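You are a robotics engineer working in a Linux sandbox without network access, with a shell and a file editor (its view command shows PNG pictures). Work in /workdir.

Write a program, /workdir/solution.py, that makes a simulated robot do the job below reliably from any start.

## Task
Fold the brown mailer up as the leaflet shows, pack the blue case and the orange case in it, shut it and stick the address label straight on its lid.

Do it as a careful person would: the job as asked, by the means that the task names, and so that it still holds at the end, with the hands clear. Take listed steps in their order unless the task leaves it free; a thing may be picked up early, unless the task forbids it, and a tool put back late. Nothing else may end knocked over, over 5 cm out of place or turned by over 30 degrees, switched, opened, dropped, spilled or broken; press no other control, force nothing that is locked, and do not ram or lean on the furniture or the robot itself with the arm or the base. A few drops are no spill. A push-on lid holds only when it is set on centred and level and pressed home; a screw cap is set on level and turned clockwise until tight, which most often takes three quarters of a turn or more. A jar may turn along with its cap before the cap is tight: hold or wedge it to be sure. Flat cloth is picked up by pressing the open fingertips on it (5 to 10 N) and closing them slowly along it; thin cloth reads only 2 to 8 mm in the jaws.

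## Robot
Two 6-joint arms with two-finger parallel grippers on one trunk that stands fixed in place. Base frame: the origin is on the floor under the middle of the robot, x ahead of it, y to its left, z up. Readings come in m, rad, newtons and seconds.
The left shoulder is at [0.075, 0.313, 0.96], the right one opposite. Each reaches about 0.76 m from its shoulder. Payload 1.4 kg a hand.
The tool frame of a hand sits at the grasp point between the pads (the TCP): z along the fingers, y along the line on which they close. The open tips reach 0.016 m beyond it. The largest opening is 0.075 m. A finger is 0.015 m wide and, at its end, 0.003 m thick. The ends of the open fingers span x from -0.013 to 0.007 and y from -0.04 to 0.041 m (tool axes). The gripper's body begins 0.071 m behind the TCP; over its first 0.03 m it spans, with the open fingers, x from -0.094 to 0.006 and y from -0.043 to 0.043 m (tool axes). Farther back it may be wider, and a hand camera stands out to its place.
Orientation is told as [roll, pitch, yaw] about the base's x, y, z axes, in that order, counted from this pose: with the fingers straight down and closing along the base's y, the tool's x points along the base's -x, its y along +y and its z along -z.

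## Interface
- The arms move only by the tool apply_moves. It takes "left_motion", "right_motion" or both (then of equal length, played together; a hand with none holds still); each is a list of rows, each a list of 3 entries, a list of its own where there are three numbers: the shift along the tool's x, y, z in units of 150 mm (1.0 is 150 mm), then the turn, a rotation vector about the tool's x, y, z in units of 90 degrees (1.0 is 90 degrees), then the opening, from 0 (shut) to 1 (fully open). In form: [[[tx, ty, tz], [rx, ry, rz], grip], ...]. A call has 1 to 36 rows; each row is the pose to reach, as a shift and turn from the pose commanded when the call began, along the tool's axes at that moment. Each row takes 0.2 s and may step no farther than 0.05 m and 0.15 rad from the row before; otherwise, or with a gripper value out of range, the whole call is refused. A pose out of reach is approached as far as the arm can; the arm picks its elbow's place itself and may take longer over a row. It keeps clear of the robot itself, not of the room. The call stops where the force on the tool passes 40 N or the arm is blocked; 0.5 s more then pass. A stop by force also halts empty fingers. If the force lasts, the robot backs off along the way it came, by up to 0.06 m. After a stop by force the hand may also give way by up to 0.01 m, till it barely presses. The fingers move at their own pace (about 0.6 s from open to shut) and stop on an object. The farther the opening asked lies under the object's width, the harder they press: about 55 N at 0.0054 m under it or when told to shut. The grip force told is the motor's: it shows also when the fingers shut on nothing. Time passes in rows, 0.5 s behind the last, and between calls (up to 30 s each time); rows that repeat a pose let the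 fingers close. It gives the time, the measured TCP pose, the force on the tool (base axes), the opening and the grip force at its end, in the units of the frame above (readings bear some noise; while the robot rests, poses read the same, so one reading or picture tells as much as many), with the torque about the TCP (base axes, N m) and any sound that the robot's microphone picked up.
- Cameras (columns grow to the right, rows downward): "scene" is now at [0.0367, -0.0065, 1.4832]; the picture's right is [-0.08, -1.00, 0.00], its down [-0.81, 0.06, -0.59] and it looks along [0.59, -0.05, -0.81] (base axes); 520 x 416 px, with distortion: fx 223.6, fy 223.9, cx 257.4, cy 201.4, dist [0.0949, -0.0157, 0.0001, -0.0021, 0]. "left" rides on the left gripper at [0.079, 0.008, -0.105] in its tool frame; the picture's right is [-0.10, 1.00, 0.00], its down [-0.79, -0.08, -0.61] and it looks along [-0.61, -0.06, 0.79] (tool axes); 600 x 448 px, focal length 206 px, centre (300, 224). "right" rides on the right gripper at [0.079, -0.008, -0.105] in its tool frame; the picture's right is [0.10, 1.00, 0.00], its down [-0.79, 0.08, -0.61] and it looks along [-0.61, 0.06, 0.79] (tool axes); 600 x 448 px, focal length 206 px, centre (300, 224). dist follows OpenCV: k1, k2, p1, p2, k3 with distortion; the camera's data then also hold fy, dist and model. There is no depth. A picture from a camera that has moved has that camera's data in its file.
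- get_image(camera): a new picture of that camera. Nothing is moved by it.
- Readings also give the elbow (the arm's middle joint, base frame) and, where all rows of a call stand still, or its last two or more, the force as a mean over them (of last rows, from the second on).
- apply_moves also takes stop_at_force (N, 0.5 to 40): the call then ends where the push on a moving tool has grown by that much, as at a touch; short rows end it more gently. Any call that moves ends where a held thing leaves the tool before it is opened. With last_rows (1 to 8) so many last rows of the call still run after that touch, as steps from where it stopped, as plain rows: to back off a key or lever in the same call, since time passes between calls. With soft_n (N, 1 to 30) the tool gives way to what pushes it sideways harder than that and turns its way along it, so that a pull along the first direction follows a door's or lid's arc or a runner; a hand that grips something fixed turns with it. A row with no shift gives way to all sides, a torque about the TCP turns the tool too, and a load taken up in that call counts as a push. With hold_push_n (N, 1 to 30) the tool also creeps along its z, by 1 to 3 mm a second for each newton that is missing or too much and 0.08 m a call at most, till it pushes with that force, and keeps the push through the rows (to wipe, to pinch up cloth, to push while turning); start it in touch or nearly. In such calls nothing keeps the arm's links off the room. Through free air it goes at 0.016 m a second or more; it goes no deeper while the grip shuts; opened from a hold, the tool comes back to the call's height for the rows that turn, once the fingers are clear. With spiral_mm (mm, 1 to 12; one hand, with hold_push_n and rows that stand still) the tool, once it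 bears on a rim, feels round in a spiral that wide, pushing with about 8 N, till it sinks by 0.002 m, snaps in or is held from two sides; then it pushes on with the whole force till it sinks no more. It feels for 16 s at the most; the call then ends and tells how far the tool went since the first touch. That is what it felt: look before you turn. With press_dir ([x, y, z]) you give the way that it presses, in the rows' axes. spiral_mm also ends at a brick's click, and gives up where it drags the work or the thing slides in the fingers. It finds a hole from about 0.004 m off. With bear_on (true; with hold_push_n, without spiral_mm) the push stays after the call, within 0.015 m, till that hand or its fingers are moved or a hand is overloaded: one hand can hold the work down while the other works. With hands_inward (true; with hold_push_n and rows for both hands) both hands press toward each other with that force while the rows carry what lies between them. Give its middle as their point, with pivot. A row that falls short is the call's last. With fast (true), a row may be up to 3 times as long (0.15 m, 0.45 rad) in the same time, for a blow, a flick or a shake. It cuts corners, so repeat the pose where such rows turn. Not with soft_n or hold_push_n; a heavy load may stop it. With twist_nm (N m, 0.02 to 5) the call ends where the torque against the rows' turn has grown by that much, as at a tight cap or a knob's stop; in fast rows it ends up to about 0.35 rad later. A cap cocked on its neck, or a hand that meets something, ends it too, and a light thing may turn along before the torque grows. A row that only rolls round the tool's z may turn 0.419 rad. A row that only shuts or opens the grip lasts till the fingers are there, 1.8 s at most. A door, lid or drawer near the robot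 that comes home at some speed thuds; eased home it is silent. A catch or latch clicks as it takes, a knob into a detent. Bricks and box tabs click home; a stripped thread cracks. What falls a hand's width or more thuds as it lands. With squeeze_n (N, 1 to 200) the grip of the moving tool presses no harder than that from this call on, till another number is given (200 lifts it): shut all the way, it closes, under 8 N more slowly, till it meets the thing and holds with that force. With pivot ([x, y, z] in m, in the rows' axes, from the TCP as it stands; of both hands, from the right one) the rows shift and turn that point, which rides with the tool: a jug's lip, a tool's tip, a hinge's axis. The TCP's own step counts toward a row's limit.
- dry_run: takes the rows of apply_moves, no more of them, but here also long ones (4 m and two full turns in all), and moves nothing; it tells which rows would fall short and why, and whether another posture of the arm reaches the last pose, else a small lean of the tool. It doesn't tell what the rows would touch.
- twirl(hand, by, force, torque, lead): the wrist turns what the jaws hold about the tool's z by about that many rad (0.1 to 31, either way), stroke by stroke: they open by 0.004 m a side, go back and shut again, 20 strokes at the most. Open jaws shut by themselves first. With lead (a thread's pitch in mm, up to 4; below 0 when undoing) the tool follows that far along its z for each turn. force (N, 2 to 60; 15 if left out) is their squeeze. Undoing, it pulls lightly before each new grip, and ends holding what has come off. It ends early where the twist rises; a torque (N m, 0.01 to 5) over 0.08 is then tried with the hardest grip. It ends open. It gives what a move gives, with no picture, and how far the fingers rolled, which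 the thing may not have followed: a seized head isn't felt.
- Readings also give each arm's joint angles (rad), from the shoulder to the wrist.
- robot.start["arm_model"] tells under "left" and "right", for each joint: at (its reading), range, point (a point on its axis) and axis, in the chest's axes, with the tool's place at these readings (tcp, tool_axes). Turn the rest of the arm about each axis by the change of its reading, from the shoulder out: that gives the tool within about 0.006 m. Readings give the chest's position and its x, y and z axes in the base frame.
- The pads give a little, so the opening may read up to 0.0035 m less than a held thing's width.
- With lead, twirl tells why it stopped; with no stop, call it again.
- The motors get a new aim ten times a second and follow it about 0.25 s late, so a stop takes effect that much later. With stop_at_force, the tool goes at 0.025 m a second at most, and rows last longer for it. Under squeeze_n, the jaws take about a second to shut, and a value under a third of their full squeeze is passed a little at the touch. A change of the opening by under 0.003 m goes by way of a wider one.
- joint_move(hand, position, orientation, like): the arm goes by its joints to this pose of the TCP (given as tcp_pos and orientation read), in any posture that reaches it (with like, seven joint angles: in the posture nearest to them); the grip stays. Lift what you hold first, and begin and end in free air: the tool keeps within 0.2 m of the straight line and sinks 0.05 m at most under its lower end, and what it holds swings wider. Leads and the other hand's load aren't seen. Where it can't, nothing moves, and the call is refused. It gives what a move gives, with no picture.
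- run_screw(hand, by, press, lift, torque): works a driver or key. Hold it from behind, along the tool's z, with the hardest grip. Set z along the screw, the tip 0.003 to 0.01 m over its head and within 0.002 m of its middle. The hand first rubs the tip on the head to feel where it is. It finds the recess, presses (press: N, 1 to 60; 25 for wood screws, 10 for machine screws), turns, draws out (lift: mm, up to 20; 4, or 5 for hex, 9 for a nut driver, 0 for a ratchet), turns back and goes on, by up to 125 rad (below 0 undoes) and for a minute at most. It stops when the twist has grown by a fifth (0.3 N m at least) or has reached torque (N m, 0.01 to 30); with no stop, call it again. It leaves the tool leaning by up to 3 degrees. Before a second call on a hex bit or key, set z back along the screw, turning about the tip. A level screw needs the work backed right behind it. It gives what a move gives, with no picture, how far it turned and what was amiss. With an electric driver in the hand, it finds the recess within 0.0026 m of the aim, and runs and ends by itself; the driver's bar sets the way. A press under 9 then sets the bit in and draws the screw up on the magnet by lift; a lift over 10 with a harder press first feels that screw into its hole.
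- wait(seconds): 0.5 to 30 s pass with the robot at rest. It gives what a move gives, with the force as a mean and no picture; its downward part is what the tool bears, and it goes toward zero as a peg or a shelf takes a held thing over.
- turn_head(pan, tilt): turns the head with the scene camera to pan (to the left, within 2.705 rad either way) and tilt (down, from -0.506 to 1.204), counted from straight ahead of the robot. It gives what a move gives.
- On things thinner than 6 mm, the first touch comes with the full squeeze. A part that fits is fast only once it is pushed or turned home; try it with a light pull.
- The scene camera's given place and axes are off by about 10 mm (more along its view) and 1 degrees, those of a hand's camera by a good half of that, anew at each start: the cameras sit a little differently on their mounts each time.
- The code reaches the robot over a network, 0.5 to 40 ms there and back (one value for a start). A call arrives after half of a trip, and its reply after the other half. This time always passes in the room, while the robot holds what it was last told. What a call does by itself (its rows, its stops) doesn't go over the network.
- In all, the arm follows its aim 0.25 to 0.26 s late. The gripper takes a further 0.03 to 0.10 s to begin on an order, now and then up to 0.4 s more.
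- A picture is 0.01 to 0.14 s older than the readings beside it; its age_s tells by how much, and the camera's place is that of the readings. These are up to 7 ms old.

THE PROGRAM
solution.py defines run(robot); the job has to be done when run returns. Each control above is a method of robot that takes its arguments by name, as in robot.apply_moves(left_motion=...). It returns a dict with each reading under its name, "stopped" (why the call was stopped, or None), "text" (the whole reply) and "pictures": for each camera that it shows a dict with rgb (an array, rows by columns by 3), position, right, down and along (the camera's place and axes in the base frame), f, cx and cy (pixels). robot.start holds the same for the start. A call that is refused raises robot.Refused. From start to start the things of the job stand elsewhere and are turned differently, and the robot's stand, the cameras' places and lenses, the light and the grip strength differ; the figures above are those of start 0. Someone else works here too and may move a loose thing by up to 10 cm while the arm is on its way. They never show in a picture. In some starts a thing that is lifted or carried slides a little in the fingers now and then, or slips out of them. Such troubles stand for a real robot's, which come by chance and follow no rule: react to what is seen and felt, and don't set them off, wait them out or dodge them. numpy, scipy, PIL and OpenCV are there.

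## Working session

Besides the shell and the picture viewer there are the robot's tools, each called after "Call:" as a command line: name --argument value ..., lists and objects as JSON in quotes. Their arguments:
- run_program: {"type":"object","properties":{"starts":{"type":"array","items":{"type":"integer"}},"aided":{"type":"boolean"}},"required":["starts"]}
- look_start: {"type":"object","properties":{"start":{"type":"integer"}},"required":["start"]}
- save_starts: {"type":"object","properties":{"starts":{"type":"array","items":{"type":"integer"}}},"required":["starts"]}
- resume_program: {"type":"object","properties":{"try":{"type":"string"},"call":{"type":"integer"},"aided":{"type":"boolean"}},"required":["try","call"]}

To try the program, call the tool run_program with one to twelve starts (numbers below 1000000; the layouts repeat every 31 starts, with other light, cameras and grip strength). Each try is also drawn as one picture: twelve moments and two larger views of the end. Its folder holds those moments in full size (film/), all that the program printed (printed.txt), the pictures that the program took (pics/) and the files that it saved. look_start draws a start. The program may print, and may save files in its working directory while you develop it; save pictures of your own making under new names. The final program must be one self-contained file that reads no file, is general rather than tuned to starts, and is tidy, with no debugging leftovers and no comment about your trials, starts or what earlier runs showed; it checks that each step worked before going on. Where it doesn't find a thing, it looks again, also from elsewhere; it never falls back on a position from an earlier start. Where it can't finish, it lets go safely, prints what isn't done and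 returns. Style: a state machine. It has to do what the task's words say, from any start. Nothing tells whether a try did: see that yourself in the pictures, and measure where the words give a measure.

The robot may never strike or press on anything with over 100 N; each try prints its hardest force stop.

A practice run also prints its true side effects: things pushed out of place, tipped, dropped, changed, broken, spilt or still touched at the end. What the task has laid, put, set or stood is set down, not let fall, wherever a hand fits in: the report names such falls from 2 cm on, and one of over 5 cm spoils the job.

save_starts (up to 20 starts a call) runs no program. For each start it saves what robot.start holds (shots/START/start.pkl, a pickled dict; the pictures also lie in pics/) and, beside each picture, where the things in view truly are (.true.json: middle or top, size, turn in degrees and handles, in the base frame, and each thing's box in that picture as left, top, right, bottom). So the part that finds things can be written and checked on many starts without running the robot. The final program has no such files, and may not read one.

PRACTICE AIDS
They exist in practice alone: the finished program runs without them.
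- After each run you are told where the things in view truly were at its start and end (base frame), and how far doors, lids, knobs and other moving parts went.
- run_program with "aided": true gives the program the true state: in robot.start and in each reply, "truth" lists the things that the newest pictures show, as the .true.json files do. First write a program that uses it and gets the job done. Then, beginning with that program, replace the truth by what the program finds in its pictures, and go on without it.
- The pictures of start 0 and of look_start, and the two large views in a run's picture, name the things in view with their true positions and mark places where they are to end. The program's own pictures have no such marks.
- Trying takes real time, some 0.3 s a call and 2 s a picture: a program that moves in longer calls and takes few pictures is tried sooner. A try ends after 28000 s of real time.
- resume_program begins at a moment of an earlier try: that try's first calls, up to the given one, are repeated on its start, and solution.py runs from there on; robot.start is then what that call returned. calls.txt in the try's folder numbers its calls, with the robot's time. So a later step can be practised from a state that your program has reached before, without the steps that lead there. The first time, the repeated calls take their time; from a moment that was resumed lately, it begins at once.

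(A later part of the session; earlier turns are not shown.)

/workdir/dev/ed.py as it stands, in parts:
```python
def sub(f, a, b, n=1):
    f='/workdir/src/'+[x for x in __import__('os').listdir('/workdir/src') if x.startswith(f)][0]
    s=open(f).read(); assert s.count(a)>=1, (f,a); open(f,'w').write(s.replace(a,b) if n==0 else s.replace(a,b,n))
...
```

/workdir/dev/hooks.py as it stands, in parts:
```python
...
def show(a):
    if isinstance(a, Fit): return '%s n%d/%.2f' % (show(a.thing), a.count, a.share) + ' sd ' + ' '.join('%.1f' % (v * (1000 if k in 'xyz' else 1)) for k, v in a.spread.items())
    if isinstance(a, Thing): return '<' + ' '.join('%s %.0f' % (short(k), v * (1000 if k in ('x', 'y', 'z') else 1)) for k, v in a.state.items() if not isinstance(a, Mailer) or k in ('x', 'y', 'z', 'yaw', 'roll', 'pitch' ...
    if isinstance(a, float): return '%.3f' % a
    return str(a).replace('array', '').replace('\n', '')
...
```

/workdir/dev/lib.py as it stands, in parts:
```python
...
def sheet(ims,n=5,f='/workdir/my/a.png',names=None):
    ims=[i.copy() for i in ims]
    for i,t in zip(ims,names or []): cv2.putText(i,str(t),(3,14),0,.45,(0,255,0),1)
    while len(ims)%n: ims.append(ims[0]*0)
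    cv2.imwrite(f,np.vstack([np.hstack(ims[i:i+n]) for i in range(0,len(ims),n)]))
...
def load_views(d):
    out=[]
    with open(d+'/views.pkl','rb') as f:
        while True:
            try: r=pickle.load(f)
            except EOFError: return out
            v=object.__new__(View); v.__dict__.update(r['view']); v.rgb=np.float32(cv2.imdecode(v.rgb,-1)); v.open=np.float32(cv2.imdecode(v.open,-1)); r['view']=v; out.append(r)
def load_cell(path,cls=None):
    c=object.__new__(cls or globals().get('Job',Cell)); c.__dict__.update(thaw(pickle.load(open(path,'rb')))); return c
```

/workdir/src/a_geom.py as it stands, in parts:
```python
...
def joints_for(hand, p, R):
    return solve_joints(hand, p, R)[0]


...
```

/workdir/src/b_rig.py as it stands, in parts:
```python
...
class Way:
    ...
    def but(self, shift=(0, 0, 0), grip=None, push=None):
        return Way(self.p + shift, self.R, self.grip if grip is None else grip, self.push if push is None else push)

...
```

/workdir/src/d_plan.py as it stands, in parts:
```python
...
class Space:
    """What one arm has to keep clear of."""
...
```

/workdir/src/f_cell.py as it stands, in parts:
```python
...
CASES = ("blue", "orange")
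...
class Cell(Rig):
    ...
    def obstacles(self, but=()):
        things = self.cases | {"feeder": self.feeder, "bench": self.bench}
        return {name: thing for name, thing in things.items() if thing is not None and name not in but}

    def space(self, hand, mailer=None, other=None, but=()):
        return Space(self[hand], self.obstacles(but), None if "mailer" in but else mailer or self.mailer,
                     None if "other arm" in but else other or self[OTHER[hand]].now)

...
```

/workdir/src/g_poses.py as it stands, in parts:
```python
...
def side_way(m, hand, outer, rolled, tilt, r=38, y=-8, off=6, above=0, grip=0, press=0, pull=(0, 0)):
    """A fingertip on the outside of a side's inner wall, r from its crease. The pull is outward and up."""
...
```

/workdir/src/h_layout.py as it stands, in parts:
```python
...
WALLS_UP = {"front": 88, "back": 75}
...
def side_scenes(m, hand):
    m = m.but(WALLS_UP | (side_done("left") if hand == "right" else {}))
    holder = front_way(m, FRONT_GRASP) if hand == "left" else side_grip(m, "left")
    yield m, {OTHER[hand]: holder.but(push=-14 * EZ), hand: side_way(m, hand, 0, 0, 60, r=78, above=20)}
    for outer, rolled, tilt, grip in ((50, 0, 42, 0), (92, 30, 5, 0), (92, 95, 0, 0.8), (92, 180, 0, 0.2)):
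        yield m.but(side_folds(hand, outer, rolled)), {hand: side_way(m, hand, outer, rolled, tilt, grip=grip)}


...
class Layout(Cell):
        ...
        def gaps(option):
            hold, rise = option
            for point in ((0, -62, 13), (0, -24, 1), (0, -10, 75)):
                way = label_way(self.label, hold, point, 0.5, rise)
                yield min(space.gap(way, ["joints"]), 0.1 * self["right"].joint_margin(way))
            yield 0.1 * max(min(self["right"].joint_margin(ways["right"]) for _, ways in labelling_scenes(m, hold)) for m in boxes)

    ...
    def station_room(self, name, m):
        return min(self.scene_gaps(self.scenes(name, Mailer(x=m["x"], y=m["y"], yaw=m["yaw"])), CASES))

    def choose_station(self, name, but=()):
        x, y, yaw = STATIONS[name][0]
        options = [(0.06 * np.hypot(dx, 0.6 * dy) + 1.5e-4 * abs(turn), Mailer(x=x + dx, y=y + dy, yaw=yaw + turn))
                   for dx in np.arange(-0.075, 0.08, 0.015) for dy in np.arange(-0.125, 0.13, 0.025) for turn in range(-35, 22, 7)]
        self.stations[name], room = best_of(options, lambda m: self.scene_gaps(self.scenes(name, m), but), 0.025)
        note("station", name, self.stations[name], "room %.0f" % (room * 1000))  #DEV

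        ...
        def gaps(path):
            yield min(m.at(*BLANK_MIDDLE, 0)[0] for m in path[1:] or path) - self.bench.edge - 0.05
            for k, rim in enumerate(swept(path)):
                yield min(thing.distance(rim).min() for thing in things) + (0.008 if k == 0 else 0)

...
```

```bash
cd /workdir; grep -n "STATE" runs/106_start25/log.txt | cut -c1-110 | sed -n 14,30p; awk '/STATE lift_side/{c++} c>=2' runs/106_start25/log.txt | sed -n 1,14p | cut -c1-200; awk '/STATE lift_side/{c++} c>=4' runs/106_start25/log.txt | sed -n 1,10p | cut -c1-200; for s in 8 10 13 17 19 23 24 27 28 29 30; do awk '/STATE lift_side/{c++} c>=2' runs/106_start$s/log.txt | sed -n 2,5p | cut -c1-170; echo; done
```

```text
199: 428 STATE fold_ears #216 at <x 483 y 123 yaw -64 plate 0 front 83 z 0 roll 0 pitch 0 back 84 lid 0> back 
224: 461 STATE lift_side #240 at <x 483 y 123 yaw -64 plate 0 front 83 z 0 roll 0 pitch 0 back 84 lid 0> back 
231: 472 STATE roll_side #247 at <x 486 y 121 yaw -64 plate 0 front 83 z 0 roll 0 pitch 0 back 83 lid 0> back 
241: 482 STATE seat_side #256 at <x 486 y 121 yaw -64 plate 0 front 83 z 0 roll 0 pitch 0 back 83 lid 0> back 
245: 485 STATE review_side #257 at <x 486 y 121 yaw -64 plate 0 front 83 z 0 roll 0 pitch 0 back 83 lid 0> bac
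249: 493 STATE fold_ears #261 at <x 486 y 121 yaw -64 plate 0 front 83 z 0 roll 0 pitch 0 back 84 lid 0> back 
252: 494 STATE lift_side #263 at <x 486 y 121 yaw -64 plate 0 front 83 z 0 roll 0 pitch 0 back 84 lid 0> back 
259: 506 STATE roll_side #270 at <x 489 y 120 yaw -64 plate 0 front 83 z 0 roll 0 pitch 0 back 83 lid 0> back 
269: 516 STATE seat_side #279 at <x 489 y 120 yaw -64 plate 0 front 83 z 0 roll 0 pitch 0 back 83 lid 0> back 
273: 519 STATE review_side #280 at <x 489 y 120 yaw -64 plate 0 front 83 z 0 roll 0 pitch 0 back 83 lid 0> bac
277: 526 STATE fold_ears #284 at <x 489 y 121 yaw -64 plate 0 front 83 z 0 roll 0 pitch 0 back 84 lid 1> back 
280: 528 STATE lift_side #286 at <x 488 y 121 yaw -64 plate 0 front 83 z 0 roll 0 pitch 0 back 84 lid 1> back 
287: 540 STATE roll_side #293 at <x 488 y 124 yaw -63 plate 0 front 83 z 0 roll 0 pitch 0 back 83 lid 1> back 
297: 549 STATE seat_side #302 at <x 488 y 124 yaw -63 plate 0 front 83 z 0 roll 0 pitch 0 back 83 lid 1> back 
317: 578 STATE place_box #319 at <x 488 y 124 yaw -63 plate 0 front 83 z 0 roll 0 pitch 0 back 83 lid 1> back 
326: 597 STATE pack #327 at <x 440 y 60 yaw -78 plate 0 front 82 z 0 roll 0 pitch 0 back 83 lid 1> back 83 fro
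361: 648 STATE fold_wings #359 at <x 436 y 66 yaw -80 plate 0 front 82 z 0 roll 0 pitch 0 back 83 lid 1> back 
 461 STATE lift_side #240 at <x 483 y 123 yaw -64 plate 0 front 83 z 0 roll 0 pitch 0 back 84 lid 0> back 83 front 82 lbe 90 lfe 90 li 98 lo 90 lt 83 rbe 87 rfe 88 cpu 50
 466   .ease l(-78 -1 17) lag(-1 -1 3) g8.4  | m 4 -1 1 -0d
 467   .lift_side l(-81 1 16) lag(-1 0 1) g8.4  | m 4 -1 18 -1d t12
 468   .lift_side r(205 -6 33) lag(24 14 20) g0.0  | m 4 -1 18 -1d t12
 470   .lift_side r(173 -4 54) lag(-1 4 9) g0.0 l(-78 -3 13) lag(-1 -4 -1) g8.4  | m 5 -1 2 -0d t1
 470   fit n155/0.88 m 2 -2 2 -0d t1 back 83(83) ro 2(1) ri -1(0)
 472   .lift_side r(147 -10 76) lag(-6 -2 3) g0.0  | m 2 -2 2 -0d t1
 472 STATE roll_side #247 at <x 486 y 121 yaw -64 plate 0 front 83 z 0 roll 0 pitch 0 back 83 lid 0> back 83 front 82 lbe 89 lfe 89 li 98 lo 90 lt 83 rbe 87 rfe 88 cpu 50
 474   .stand_side r(74 -9 100) lag(-13 -1 -1) g0.0  | m 2 -2 2 -0d t1
 475   .roll_side r(54 -14 90) lag(-11 -6 -6) g0.0  | m 2 -2 2 -0d t1
 476   .roll_side r(55 -16 67) lag(-14 -8 -12) g40.3  | m 2 -2 2 -0d t1
 477   .roll_side r(64 -22 48) lag(-10 -14 -19) g59.5  | m 2 -2 2 -0d t1
 478   .roll_side r(63 -25 37) lag(-8 -17 -21) g58.8  | m 2 -2 2 -0d t1
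 479   .roll_side r(62 -28 24) lag(-8 -20 -23) g53.1  | m 2 -2 2 -0d t1
 528 STATE lift_side #286 at <x 488 y 121 yaw -64 plate 0 front 83 z 0 roll 0 pitch 0 back 84 lid 1> back 83 front 82 lbe 89 lfe 89 li 98 lo 90 lt 83 rbe 87 rfe 88 cpu 51
 534   .ease l(-80 -3 16) lag(0 0 2) g8.4  | m 2 -3 1 -0d
 535   .lift_side l(-84 -2 16) lag(-0 1 2) g8.4  | m 1 -4 17 -1d t11
 536   .lift_side r(199 -10 28) lag(18 10 15) g0.2  | m 1 -4 18 -1d t12
 538   .lift_side r(180 -4 48) lag(7 4 3) g0.2 l(-82 -5 13) lag(-2 -2 -1) g8.4 ri 10 ro 16 rt 11 | m 1 -1 2 -0d t1
 538   fit n151/0.89 m 3 -3 2 -1d t1 back 83(83) ro 19(16) ri 13(10)
 540   .lift_side r(153 -8 71) lag(-1 -0 -2) g0.2 ro 40 | m 3 -3 2 -1d t1
 540 STATE roll_side #293 at <x 488 y 124 yaw -63 plate 0 front 83 z 0 roll 0 pitch 0 back 83 lid 1> back 83 front 82 lbe 89 lfe 89 li 98 lo 90 lt 83 rbe 87 rfe 88 ri 8 ro 40 rt 9 cpu 51
 542   .stand_side r(81 -8 101) lag(-6 -0 -1) g0.2 ro 87 | m 3 -3 2 -1d t1
 543   .roll_side r(65 -8 97) lag(-0 -0 1) g0.2 ri 12 ro 90 rt 15 | m 3 -3 1 -1d t1
 460   .ease l(-82 -1 18) lag(-1 -0 4) g8.4  | m 0 -3 1 1d
 461   .lift_side l(-85 -1 17) lag(-1 -0 3) g8.4  | m -2 -2 17 1d t12
 462   .lift_side r(180 -22 14) lag(-1 -2 1) g0.0  | m -2 -2 17 1d t12
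 464   .lift_side r(173 -8 48) lag(-0 0 3) g0.0 l(-81 -1 16) lag(1 -0 2) g8.4 ri 8 ro 18 | m 1 2 4 2d t2

 475   .ease l(-82 1 17) lag(-0 -0 3) g8.6  | m 0 1 1 0d
 476   .lift_side l(-85 2 17) lag(-0 1 2) g8.6  | m -1 2 18 -1d t12
 477   .lift_side r(180 -21 12) lag(-1 -1 -1) g0.2  | m -1 2 18 -1d t12
 479   .lift_side r(172 -7 47) lag(-1 1 2) g0.2 l(-80 2 15) lag(1 0 1) g8.6 ri 8 ro 18 rt 9 | m 1 6 3 1d t2

 464   .ease l(-81 2 18) lag(-2 2 4) g8.3  | m -6 -1 1 1d
 465   .lift_side l(-83 2 17) lag(-1 2 2) g8.3  | m -8 -0 17 1d t12
 466   .lift_side r(184 -22 11) lag(3 -2 -2) g0.1  | m -8 -0 17 1d t11
 468   .lift_side r(174 -9 45) lag(1 -1 -0) g0.1 l(-80 1 16) lag(-1 0 2) g8.3 ri 9 ro 16 rt 10 | m -7 2 2 2d t1

 469   .ease l(-81 1 18) lag(1 -1 4) g8.6  | m 6 -1 1 -1d
 470   .lift_side l(-85 2 17) lag(-0 0 3) g8.6  | m 3 1 17 0d t12
 471   .lift_side r(181 -19 12) lag(0 1 -1) g0.0  | m 3 1 17 0d t11
 473   .lift_side r(172 -9 47) lag(-1 -1 2) g0.0 l(-81 0 14) lag(0 -2 0) g8.6 ri 7 ro 19 rt 8 | m 5 3 3 1d t2

 447   .ease l(-83 -1 19) lag(1 9 5) g8.5  | m 2 1 3 0d t2
 448   .lift_side l(-86 -1 19) lag(1 9 5) g8.5  | m -1 1 20 0d t12
 449   .lift_side r(184 -25 9) lag(3 -5 -4) g0.1  | m -1 1 20 0d t12
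 451   .lift_side r(174 -12 43) lag(1 -4 -2) g0.1 l(-81 -4 15) lag(2 6 1) g8.5 ri 7 ro 16 rt 8 | m 2 3 5 1d t3

 504   .ease l(-82 -0 16) lag(-1 -1 2) g8.6  | m 0 -1 1 0d
 505   .lift_side l(-85 -1 16) lag(-2 -1 1) g8.6  | m -3 0 18 1d t12
 506   .lift_side r(181 -23 11) lag(0 -3 -2) g0.1  | m -3 0 18 1d t12
 508   .lift_side r(172 -7 49) lag(-1 1 4) g0.1 l(-81 -1 14) lag(0 -2 0) g8.6 ri 8 ro 19 rt 10 | m 1 4 3 2d t2

 515   .ease l(-81 1 17) lag(0 3 3) g8.6  | m 4 7 1 -0d
 516   .lift_side l(-83 1 16) lag(1 2 1) g8.6  | m 1 7 18 -0d t12
 517   .lift_side r(186 -25 9) lag(5 -5 -4) g0.0  | m 1 7 18 -0d t12
 519   .lift_side r(176 -13 43) lag(3 -5 -2) g0.0 l(-81 -1 14) lag(1 1 0) g8.6 ri 9 ro 16 rt 10 | m 3 10 2 1d t1

 499   .ease l(-80 2 17) lag(-1 1 3) g8.4  | m 2 2 1 -0d
 500   .lift_side l(-84 2 16) lag(-2 1 1) g8.5  | m -0 3 18 -0d t12
 501   .lift_side r(181 -19 12) lag(0 1 -1) g0.0  | m -0 3 18 -0d t12
 503   .lift_side r(171 -9 47) lag(-2 -1 2) g0.0 l(-79 -0 15) lag(0 -2 1) g8.5 ri 8 ro 19 rt 9 | m 3 4 3 1d t2

 466   .ease l(-84 1 19) lag(2 3 5) g8.8  | m -8 -4 1 0d
 466   .lift_side l(-87 -0 19) lag(2 2 5) g8.8  | m -10 -3 17 1d t12
 468   .lift_side r(181 -21 16) lag(-0 -1 3) g0.0  | m -10 -3 17 1d t12
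 470   .lift_side r(172 -8 47) lag(-1 -0 2) g0.0 l(-84 0 18) lag(3 2 4) g8.8 ri 8 ro 18 rt 9 | m -7 0 3 1d t2

 466   .ease l(-80 2 18) lag(-1 2 4) g8.4  | m -1 0 1 -0d
 467   .lift_side l(-83 1 17) lag(-1 0 2) g8.4  | m -2 -0 17 1d t11
 468   .lift_side r(185 -22 12) lag(4 -2 -1) g0.1  | m -2 -0 17 1d t11
 470   .lift_side r(175 -9 47) lag(2 -1 2) g0.1 l(-79 -0 15) lag(0 -1 1) g8.4 ri 8 ro 18 rt 9 | m -2 2 2 2d t1

 510   .ease l(-80 3 17) lag(-2 1 3) g8.9  | m -3 2 1 1d
 510   .lift_side l(-83 4 17) lag(-2 2 2) g8.9  | m -5 5 17 1d t11
 512   .lift_side r(183 -21 8) lag(2 -1 -5) g0.3  | m -5 5 17 1d t11
 514   .lift_side r(174 -10 44) lag(1 -2 -1) g0.3 l(-80 1 14) lag(-2 -1 -0) g8.9 ri 8 ro 18 rt 9 | m -4 6 2 3d t1
```

```bash
cd /workdir; cat dev/lib.py | head -60; ls runs/106_start25 | head -50; sed -n 240,248p runs/106_start25/calls.txt | cut -c1-200; grep -E "station|label filled" runs/106_start25/log.txt | cut -c1-150
```

```text
import sys,os,glob,pickle,json,time
exec(compile(''.join(open(f).read() for f in sorted(glob.glob('/workdir/src/[a-y]_*.py')))+open('/workdir/dev/hooks.py').read().replace("open('log.txt', 'a')","sys.stdout"),'lib','exec'))
def overlay(view,things,scale=1,crop=None):
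    im=cv2.resize(np.uint8(np.clip(view.rgb[...,::-1]*(0.7+0.3*view.open[...,None]),0,255)),None,fx=scale,fy=scale,interpolation=cv2.INTER_CUBIC); U=[]
    for t,col in things:
        i,p,n=skyline(view,t,rim_of(t)); u=(view.project(carried(t.slabs(),i,p))+.5)*scale-.5 if len(i) else []; U+=list(u)
        for q in u: cv2.circle(im,tuple(np.int32(q*8)),5,col,-1,cv2.LINE_AA,3)
    if crop and U:
        U=np.array(U); c=(U.min(0)+U.max(0))/2; s=max(np.ptp(U[:,0])/crop[0],np.ptp(U[:,1])/crop[1])*1.25; s=max(s,.6)
        im=cv2.warpAffine(im,np.array([[1/s,0,crop[0]/2-c[0]/s],[0,1/s,crop[1]/2-c[1]/s]]),crop,flags=cv2.INTER_AREA)
    elif crop: im=cv2.resize(im,crop)
    return im
def sheet(ims,n=5,f='/workdir/my/a.png',names=None):
    ims=[i.copy() for i in ims]
    for i,t in zip(ims,names or []): cv2.putText(i,str(t),(3,14),0,.45,(0,255,0),1)
    while len(ims)%n: ims.append(ims[0]*0)
    cv2.imwrite(f,np.vstack([np.hstack(ims[i:i+n]) for i in range(0,len(ims),n)]))
def rundir(n): return sorted(glob.glob('/workdir/runs/%03d_*'%n[0]+str(n[1]) if isinstance(n,tuple) else '/workdir/runs/%03d_*'%n))[0]
def load_views(d):
    out=[]
    with open(d+'/views.pkl','rb') as f:
        while True:
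            try: r=pickle.load(f)
            except EOFError: return out
            v=object.__new__(View); v.__dict__.update(r['view']); v.rgb=np.float32(cv2.imdecode(v.rgb,-1)); v.open=np.float32(cv2.imdecode(v.open,-1)); r['view']=v; out.append(r)
def load_cell(path,cls=None):
    c=object.__new__(cls or globals().get('Job',Cell)); c.__dict__.update(thaw(pickle.load(open(path,'rb')))); return c
at_bend_flap.pkl
at_check_lid.pkl
at_clear_cases.pkl
at_crease_back.pkl
at_fold_ears.pkl
at_fold_wings.pkl
at_lift_side.pkl
at_look_round.pkl
at_pack.pkl
at_pinch_side.pkl
at_place_box.pkl
at_press_lid.pkl
at_raise_floor.pkl
at_review_side.pkl
at_roll_side.pkl
at_seat_side.pkl
at_slide_blank.pkl
at_smooth_label.pkl
at_stand_front.pkl
at_stick_label.pkl
at_swap_hands.pkl
at_take_front.pkl
at_take_label.pkl
at_tuck_lid.pkl
calls.txt
film
film.png
fit_26.pkl
fit_33.pkl
fit_34.pkl
fit_35.pkl
fit_36.pkl
fit_37.pkl
fit_38.pkl
fit_39.pkl
fit_40.pkl
fit_41.pkl
fit_42.pkl
fit_43.pkl
fit_44.pkl
fit_45.pkl
fit_46.pkl
fit_47.pkl
fit_48.pkl
fit_49.pkl
fit_50.pkl
fit_51.pkl
fit_52.pkl
fit_53.pkl
fit_54.pkl
240 460.9 s get_image
241 464.8 s apply_moves
242 465.9 s apply_moves
243 467.0 s apply_moves
244 468.2 s apply_moves
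245 470.1 s apply_moves
246 470.1 s get_image
247 471.8 s apply_moves
248 473.9 s apply_moves
   7 label filled 0.25 0.90 <x 350 y -181 z 75 yaw -100> n47/0.81 sd 0.9 0.6 1.5
 115 label filled 0.22 0.88 <x 351 y -166 z 75 yaw -100> n47/0.81 sd 0.8 0.6 1.4
 115 station scoop <x 430 y 105 yaw -70> room 25
 115 station handover <x 435 y 95 yaw -65> room 25
 115 station raising <x 470 y 105 yaw -87> room -3
 115 station creasing <x 370 y 203 yaw -150> room 25
 115 station left <x 417 y 125 yaw -92> room 22
 115 station right <x 485 y 120 yaw -64> room 4
 115 station closing <x 440 y 60 yaw -78> room 20
 586 station closing <x 440 y 60 yaw -78> room 20
 818 label filled 0.23 0.87 <x 351 y -166 z 75 yaw -100> n48/0.83 sd 0.8 0.6 1.4
```

```bash
cd /workdir; cat > /tmp/a.py <<'E'
exec(open('/workdir/dev/lib.py').read())
c=load_cell('runs/106_start25/at_lift_side.pkl'); m=c.mailer
print(show(c.feeder), show(m))
for w in (side_way(m,'right',0,0,60,r=76,y=-20,off=0,above=20), side_way(m,'right',0,0,60,r=56,y=-20,off=0,above=16), side_way(m,'right',0,0,60,r=36,y=-20,off=0,above=13), side_way(m,'right',20,0,60,y=-16),side_way(m,'right',30,0,56)):
    print({k:round(v*1000) for k,v in c.space('right').gaps(w).items() if v<0.03}, np.degrees(joints_for('right',w.p,w.R)))
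V=load_views('runs/106_start25')
ims=[]
for r in V:
    if 455<r['t']<490: print(r['n'],r['t'],r['camera']); ims.append(cv2.resize(np.uint8(r['view'].rgb[...,::-1].clip(0,255))[100:330,170:470],None,fx=2,fy=2,interpolation=cv2.INTER_CUBIC))
sheet(ims[:2],2)
print([ (k,v) for k,v in V[30]['truth'].items() if 'feed' in k or 'label' in k])
E
python /tmp/a.py
```

```text
<x 398 y -175 yaw -100> <x 488 y 121 yaw -64 plate 0 front 83 z 0 roll 0 pitch 0 back 84 lid 1>
{'joints': 23, 'table': 17, 'feeder': -3, 'bench': 11, 'right inner': 25} [ 5.6 77.8 48.4 32.8 28.2  8.5]
{'table': 13, 'feeder': -15, 'bench': 25, 'right inner': 9} [ 7.6 75.2 55.3 25.  29.  12.3]
{'table': 10, 'feeder': -27, 'right inner': 6} [ 9.7 73.2 60.8 18.2 29.9 16.1]
{'table': 25, 'feeder': -24, 'right inner': 21} [10.  71.7 60.  20.1 30.1 16.6]
{'feeder': -13} [11.5 69.2 58.4 23.8 34.2 15.8]
47 460.8 scene
48 470.1 scene
[('address label', {'name': 'address label', 'centre': [0.347, -0.169, 0.815], 'size': [0.05, 0.07, 0.0], 'yaw': -100.0, 'tilt': 0, 'foot_top_z': [0.815, 0.816]}), ('label feeder', {'name': 'label feeder', 'centre': [0.394, -0.178, 0.777], 'size': [0.12, 0.118, 0.075], 'yaw': -100.0, 'tilt': 0, 'foot_top_z': [0.74, 0.815]})]
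```

View /workdir/my/a.png

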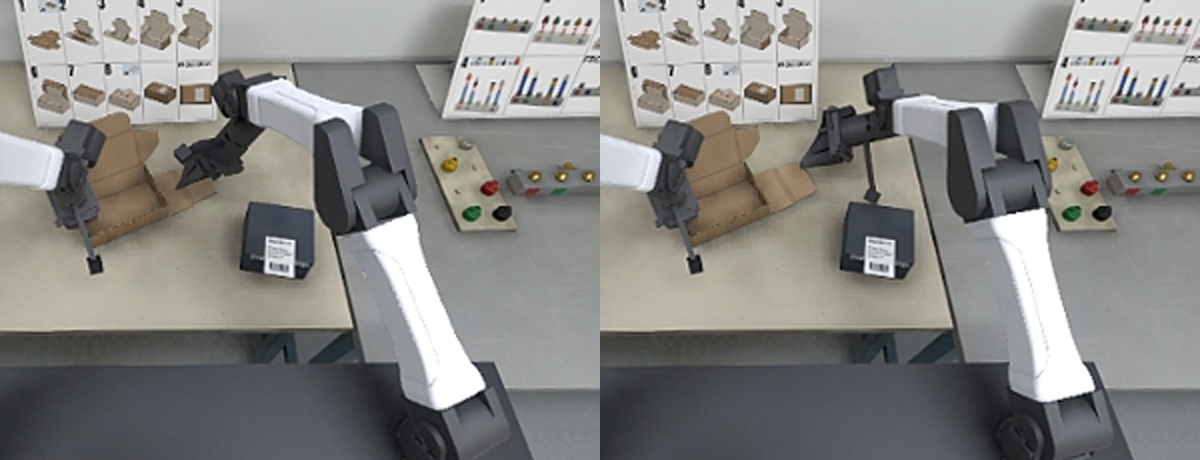

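```bash
cd /workdir; cat dev/ed.py; cat > /tmp/b.py <<'E'
exec(open('/workdir/dev/lib.py').read())
import sys
def note(*a): pass
def latest(s):
    for d in sorted(glob.glob('/workdir/runs/*_start%d'%s),reverse=True):
        if os.path.exists(d+'/at_clear_cases.pkl'): return d
for s in range(int(sys.argv[1]),31,2):
    d=latest(s); c=load_cell(d+'/at_clear_cases.pkl'); out=[]
    for name,hand in (('left','left'),('right','right')):
        m=c.stations[name].but(WALLS_UP)
        g=min(min(v for k,v in Space(c[hand],c.obstacles(CASES)).gaps(w).items() if k in('feeder','bench')) for w in (side_way(m,hand,0,0,60,r=36,y=-20,off=0,above=13),side_way(m,hand,25,0,59),side_way(m,hand,30,0,56)))
        out.append('%s %s room %.0f lift %.0f'%(name,show(c.stations[name]),c.station_room(name,c.stations[name])*1000,g*1000))
    print(s,d[-12:],show(c.feeder),*out,flush=True)
E
python /tmp/b.py 0 > /tmp/b0 & python /tmp/b.py 1 > /tmp/b1; wait; cat /tmp/b0 /tmp/b1 | sort -n
```

```text
def sub(f, a, b, n=1):
    f='/workdir/src/'+[x for x in __import__('os').listdir('/workdir/src') if x.startswith(f)][0]
    s=open(f).read(); assert s.count(a)>=1, (f,a); open(f,'w').write(s.replace(a,b) if n==0 else s.replace(a,b,n))
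def cut(f, a, b, new):
    f='/workdir/src/'+[x for x in __import__('os').listdir('/workdir/src') if x.startswith(f)][0]
    s=open(f).read(); i=s.index(a); j=s.index(b,i+1) if b else len(s); open(f,'w').write(s[:i]+new+s[j:])
0 s/100_start0 <x 585 y -278 yaw -116> left <x 432 y 50 yaw -78> room 30 lift 53 right <x 440 y 120 yaw -85> room 32 lift 64
1 s/100_start1 <x 524 y -227 yaw -105> left <x 387 y 25 yaw -85> room 28 lift 71 right <x 425 y 145 yaw -92> room 25 lift 37
2 s/100_start2 <x 552 y -308 yaw -78> left <x 402 y -50 yaw -113> room 24 lift 51 right <x 440 y 145 yaw -85> room 26 lift 75
3 s/100_start3 <x 598 y -363 yaw -61> left <x 432 y -75 yaw -78> room 25 lift 59 right <x 440 y 120 yaw -85> room 31 lift 130
4 s/100_start4 <x 450 y -231 yaw -56> left <x 402 y 25 yaw -113> room 26 lift 90 right <x 380 y 195 yaw -92> room 20 lift 66
6 s/100_start6 <x 520 y -232 yaw -63> left <x 387 y 25 yaw -92> room 14 lift 60 right <x 425 y 95 yaw -99> room 27 lift 32
8 s/106_start8 <x 389 y -232 yaw -54> left <x 447 y 50 yaw -71> room 18 lift 87 right <x 455 y 170 yaw -64> room 14 lift 10
10 /106_start10 <x 404 y -236 yaw -72> left <x 387 y 50 yaw -106> room 5 lift 45 right <x 395 y 195 yaw -64> room 19 lift 24
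12 /100_start12 <x 525 y -275 yaw -80> left <x 417 y -0 yaw -78> room 21 lift 59 right <x 410 y 170 yaw -85> room 25 lift 72
14 /101_start14 <x 536 y -345 yaw -89> left <x 417 y -25 yaw -78> room 26 lift 60 right <x 440 y 120 yaw -85> room 32 lift 70
16 /101_start16 <x 719 y -210 yaw -58> left <x 432 y 50 yaw -78> room 26 lift 50 right <x 440 y 120 yaw -85> room 32 lift 140
18 /101_start18 <x 669 y -181 yaw -80> left <x 432 y 50 yaw -78> room 42 lift 110 right <x 425 y 145 yaw -92> room 27 lift 66
20 /101_start20 <x 526 y -237 yaw -99> left <x 387 y 25 yaw -85> room 26 lift 72 right <x 410 y 120 yaw -92> room 35 lift 42Traceback (most recent call last):
  File "/tmp/b.py", line 11, in <module>
    g=min(min(v for k,v in Space(c[hand],c.obstacles(CASES)).gaps(w).items() if k in('feeder','bench')) for w in (side_way(m,hand,0,0,60,r=36,y=-20,off=0,above=13),side_way(m,hand,25,0,59),side_way(m,hand,30,0,56)))
  File "/tmp/b.py", line 11, in <genexpr>
    g=min(min(v for k,v in Space(c[hand],c.obstacles(CASES)).gaps(w).items() if k in('feeder','bench')) for w in (side_way(m,hand,0,0,60,r=36,y=-20,off=0,above=13),side_way(m,hand,25,0,59),side_way(m,hand,30,0,56)))
                           ~~~~~~~~~~~~~~~~~~~~~~~~~~~~~~~~~~~~~~^^^
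  File "lib", line 523, in gaps
AttributeError: 'Arm' object has no attribute 'holds'. Did you mean: 'told'?
Traceback (most recent call last):
  File "/tmp/b.py", line 11, in <module>
    g=min(min(v for k,v in Space(c[hand],c.obstacles(CASES)).gaps(w).items() if k in('feeder','bench')) for w in (side_way(m,hand,0,0,60,r=36,y=-20,off=0,above=13),side_way(m,hand,25,0,59),side_way(m,hand,30,0,56)))
  File "/tmp/b.py", line 11, in <genexpr>
    g=min(min(v for k,v in Space(c[hand],c.obstacles(CASES)).gaps(w).items() if k in('feeder','bench')) for w in (side_way(m,hand,0,0,60,r=36,y=-20,off=0,above=13),side_way(m,hand,25,0,59),side_way(m,hand,30,0,56)))
                           ~~~~~~~~~~~~~~~~~~~~~~~~~~~~~~~~~~~~~~^^^
  File "lib", line 523, in gaps
AttributeError: 'Arm' object has no attribute 'holds'. Did you mean: 'told'?
```

```bash
cd /workdir; ls runs | awk -F_ '$1>=94{a[$1]=a[$1]" "substr($2,6)} END{for(k in a) print k":"a[k]}' | sort -n; sed -i 's/out=\[\]$/out=[]; [a.__dict__.update(holds=0,load=None) for a in c.arms.values()]/' /tmp/b.py; python /tmp/b.py 5 > /tmp/b0 & python /tmp/b.py 22 > /tmp/b1; wait; cat /tmp/b0 /tmp/b1 | sort -n
```

```text
094: 13
095: 0 1 10 11 2 3 4 5 6 7 8 9
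096: 13
097: 0 1 10 11 2 3 4 5 6 7 8 9
098: 4
099: 4
100: 0 1 10 11 12 2 3 4 6 7 8 9
101: 11 13 14 15 16 17 18 19 20 21 8 9
102: 9
103: 9
104: 9
105: 9
106: 10 13 17 19 23 24 25 27 28 29 30 8
5 s/097_start5 <x 547 y -301 yaw -69> left <x 372 y -25 yaw -92> room 14 lift 56 right <x 440 y 145 yaw -85> room 26 lift 68
7 s/100_start7 <x 513 y -261 yaw -99> left <x 417 y 25 yaw -78> room 22 lift 78 right <x 440 y 120 yaw -99> room 29 lift 44
9 s/101_start9 <x 475 y -225 yaw -67> left <x 432 y 50 yaw -106> room 27 lift 53 right <x 380 y 195 yaw -92> room 21 lift 71
11 /101_start11 <x 493 y -242 yaw -92> left <x 447 y 75 yaw -71> room 27 lift 66 right <x 395 y 170 yaw -92> room 24 lift 47
13 /106_start13 <x 560 y -336 yaw -79> left <x 417 y -25 yaw -78> room 27 lift 62 right <x 440 y 120 yaw -85> room 32 lift 80
15 /101_start15 <x 610 y -236 yaw -102> left <x 432 y 50 yaw -78> room 39 lift 76 right <x 440 y 120 yaw -85> room 32 lift 65
17 /106_start17 <x 463 y -342 yaw -77> left <x 417 y -25 yaw -78> room 27 lift 63 right <x 425 y 145 yaw -85> room 25 lift 61
19 /106_start19 <x 605 y -355 yaw -75> left <x 432 y -75 yaw -99> room 12 lift 12 right <x 440 y 120 yaw -85> room 31 lift 121
21 /101_start21 <x 561 y -271 yaw -84> left <x 372 y -50 yaw -92> room 17 lift 80 right <x 440 y 120 yaw -92> room 31 lift 50
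22 /079_start22 <x 547 y -365 yaw -89> left <x 432 y -10 yaw -73> room 3 lift 62 right <x 440 y 120 yaw -85> room 31 lift 89
23 /106_start23 <x 392 y -305 yaw -87> left <x 372 y -25 yaw -92> room 15 lift 62 right <x 440 y 145 yaw -71> room 25 lift 28
24 /106_start24 <x 540 y -181 yaw -117> left <x 402 y 50 yaw -85> room 25 lift 92 right <x 410 y 145 yaw -92> room 27 lift 50
25 /106_start25 <x 398 y -175 yaw -100> left <x 417 y 125 yaw -92> room 22 lift 28 right <x 485 y 120 yaw -64> room 4 lift -30
27 /106_start27 <x 595 y -185 yaw -93> left <x 417 y 50 yaw -78> room 27 lift 112 right <x 425 y 145 yaw -92> room 27 lift 60
29 /106_start29 <x 547 y -206 yaw -59> left <x 447 y 75 yaw -71> room 27 lift 66 right <x 440 y 120 yaw -99> room 27 lift 42Traceback (most recent call last):
  File "/tmp/b.py", line 8, in <module>
    d=latest(s); c=load_cell(d+'/at_clear_cases.pkl'); out=[]; [a.__dict__.update(holds=0,load=None) for a in c.arms.values()]
                             ~^~~~~~~~~~~~~~~~~~~~~~
TypeError: unsupported operand type(s) for +: 'NoneType' and 'str'
```

```bash
cd /workdir; cp -r src src_bak_2100; cat > /tmp/e.py <<'E'
exec(open('/workdir/dev/ed.py').read())
sub('h','''    for outer, rolled, tilt, grip in ((50, 0, 42, 0), (92, 30, 5, 0), (92, 95, 0, 0.8), (92, 180, 0, 0.2)):''',
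'''    for outer, rolled, tilt, grip in ((8, 0, 60, 0), (50, 0, 42, 0), (92, 30, 5, 0), (92, 95, 0, 0.8), (92, 180, 0, 0.2)):''')
E
python /tmp/e.py; cat > /tmp/a.py <<'E'
exec(open('/workdir/dev/lib.py').read())
for s in (25,8,10,19):
  c=load_cell('runs/106_start%d/at_clear_cases.pkl'%s)
  for name in ('left','right'):
    c.choose_station(name,but=CASES)
    m=c.stations[name].but(WALLS_UP)
    for w in (side_way(m,name,0,0,60,r=76,y=-20,off=0,above=20), side_way(m,name,0,0,60,r=36,y=-20,off=0,above=13), side_way(m,name,20,0,60,y=-16)):
        print({k:round(v*1000) for k,v in Space(c[name],c.obstacles(CASES)).gaps(w).items() if v<0.03}, np.degrees(joints_for(name,w.p,w.R)))
E
python /tmp/a.py
```

```text
   0 station left <x 417 y 125 yaw -92> room 22
{'table': 17, 'bench': 16} [-33.5  53.3 100.7  39.8  27.8 -29.2]
{'table': 10, 'bench': 28} [-28.2  49.7 111.1  22.8  27.  -17.8]
{'table': 25} [-27.7  47.1 111.2  24.4  27.  -16.7]
   0 station right <x 380 y 245 yaw -64> room 3
{'table': 17, 'feeder': 0} [ 22.4  58.9  94.4 -17.   37.6  35.1]
{'table': 10, 'feeder': 11} [ 27.4  60.1  95.4 -23.4  41.2  40.6]
{'table': 25, 'feeder': 27} [ 27.6  58.1  94.9 -20.9  41.3  40.7]
   0 station left <x 447 y 50 yaw -71> room 18
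{'table': 17, 'trunk': 3} [-23.5  40.1 155.5 -54.   35.4  30.5]
{'table': 10, 'trunk': 7} [-13.4  45.6 156.1 -69.4  42.3  42.3]
{'table': 25, 'trunk': 11} [-13.2  40.  156.5 -64.3  42.4  42.5]
   0 station right <x 455 y 170 yaw -64> room 14
{'table': 17, 'feeder': 2} [11.4 68.3 69.9 11.1 30.9 19.4]
{'table': 10, 'feeder': 10} [15.8 67.  76.   0.5 33.3 26.3]
{'table': 25, 'feeder': 14} [16.  65.4 75.3  2.6 33.5 26.7]
   0 station left <x 387 y 50 yaw -106> room 5
{'table': 17, 'bench': 7} [-19.2  56.7  93.   43.6  27.8 -28.7]
{'table': 10} [-14.2  52.7 103.9  27.1  27.  -18. ]
{'table': 25} [-13.7  50.3 103.9  28.7  27.  -16.9]
   0 station right <x 395 y 195 yaw -64> room 19
{'table': 17, 'feeder': 19} [15.9 58.6 93.1 -8.4 33.4 26.5]
{'table': 10, 'feeder': 24} [ 20.9  59.   96.2 -17.4  36.6  33.3]
{'table': 25} [ 21.1  56.9  95.7 -15.   36.7  33.5]
   0 station left <x 432 y -75 yaw -99> room 12
{'table': 17, 'bench': 8} [ -1.4  48.  117.2 -16.3  32.   21.7]
{'table': 10, 'bench': 12} [  4.7  49.2 120.2 -28.   35.5  30.7]
{'table': 25, 'bench': 21} [  4.9  46.4 119.9 -25.3  35.6  31.1]
   0 station right <x 440 y 120 yaw -85> room 25
{'table': 17} [  6.2  47.1 128.1 -42.8  41.   40.3]
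{'table': 10} [ 12.7  49.6 127.5 -49.3  46.   46.4]
{'table': 25} [ 12.8  46.5 127.4 -46.1  46.1  46.6]
```

```bash
cd /workdir; for d in runs/10[016]_start*; do awk '/STATE/{s=$3} s=="lift_side" && / fit /{printf "%s %s %s %s; ", $(NF-3),$(NF-2),$(NF-1),$NF}' $d/log.txt; echo; done | cut -c1-120 | paste - - 
```

```text
lo 21(22) li 8(8); ro 20(17) ri 9(8); 	lo 24(24) li 7(5); ro 21(18) ri 12(8); 
lo 25(24) li 6(5); ro 21(18) ri 10(8); 	lo 22(23) li 6(7); lo 15(18) li 0(59); 
lo 24(22) li 6(7); ro 18(15) ri 8(8); 	lo 24(24) li 8(5); ro 21(17) ri 8(8); 
lo 22(21) li 7(9); ro 20(16) ri 7(8); 	lo 23(22) li 8(7); ro 19(16) ri 7(8); 
lo 22(21) li 8(6); ro 21(18) ri 9(8); 	lo 22(22) li 9(7); ro 21(19) ri 11(8); 
lo 22(21) li 9(7); 	lo 24(22) li 9(7); 
lo 25(24) li 13(7); ro 21(19) ri 9(8); 	lo 21(21) li 7(9); ro 21(19) ri 10(8); 
lo 24(23) li 9(6); ro 24(19) ri 5(8); 	lo 24(22) li 9(7); ro 21(18) ri 12(8); 
lo 23(23) li 10(7); ro 22(18) ri 8(7); 	lo 22(21) li 6(7); ro 20(17) ri 9(8); 
lo 26(24) li 5(5); 	lo 23(22) li 5(7); ro 21(19) ri 9(8); 
lo 23(22) li 5(6); ro 20(16) ri 8(8); 	lo 26(21) li 5(7); ro 19(17) ri 13(8); 
lo 21(21) li 8(7); ro 20(18) ri 11(8); 	lo 24(23) li 9(7); ro 16(15) ri 1(8); 
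lo 25(23) li 7(7); ro 22(18) ri 9(8); 	lo 21(22) li 5(7); ro 20(16) ri 9(9); 
lo 22(23) li 6(7); ro 21(19) ri 8(7); 	lo 22(22) li 8(7); ro 17(16) ri 12(7); 
lo 25(23) li 6(5); ro 23(19) ri 11(8); 	lo 24(24) li 11(6); ro 18(16) ri 14(9); 
lo 23(22) li 10(6); ro 2(1) ri -1(0); ro 3(1) ri -2(0); ro 19(16) ri 13(10); 	lo 25(24) li 6(5); ro 22(19) ri 11(8); 
lo 25(24) li 8(6); ro 21(18) ri 6(8); 	lo 23(22) li 11(7); ro 20(18) ri 13(8); 
lo 23(22) li 7(7); ro 21(18) ri 10(8); 	lo 21(22) li 7(6); ro 20(18) ri 10(8); 
```

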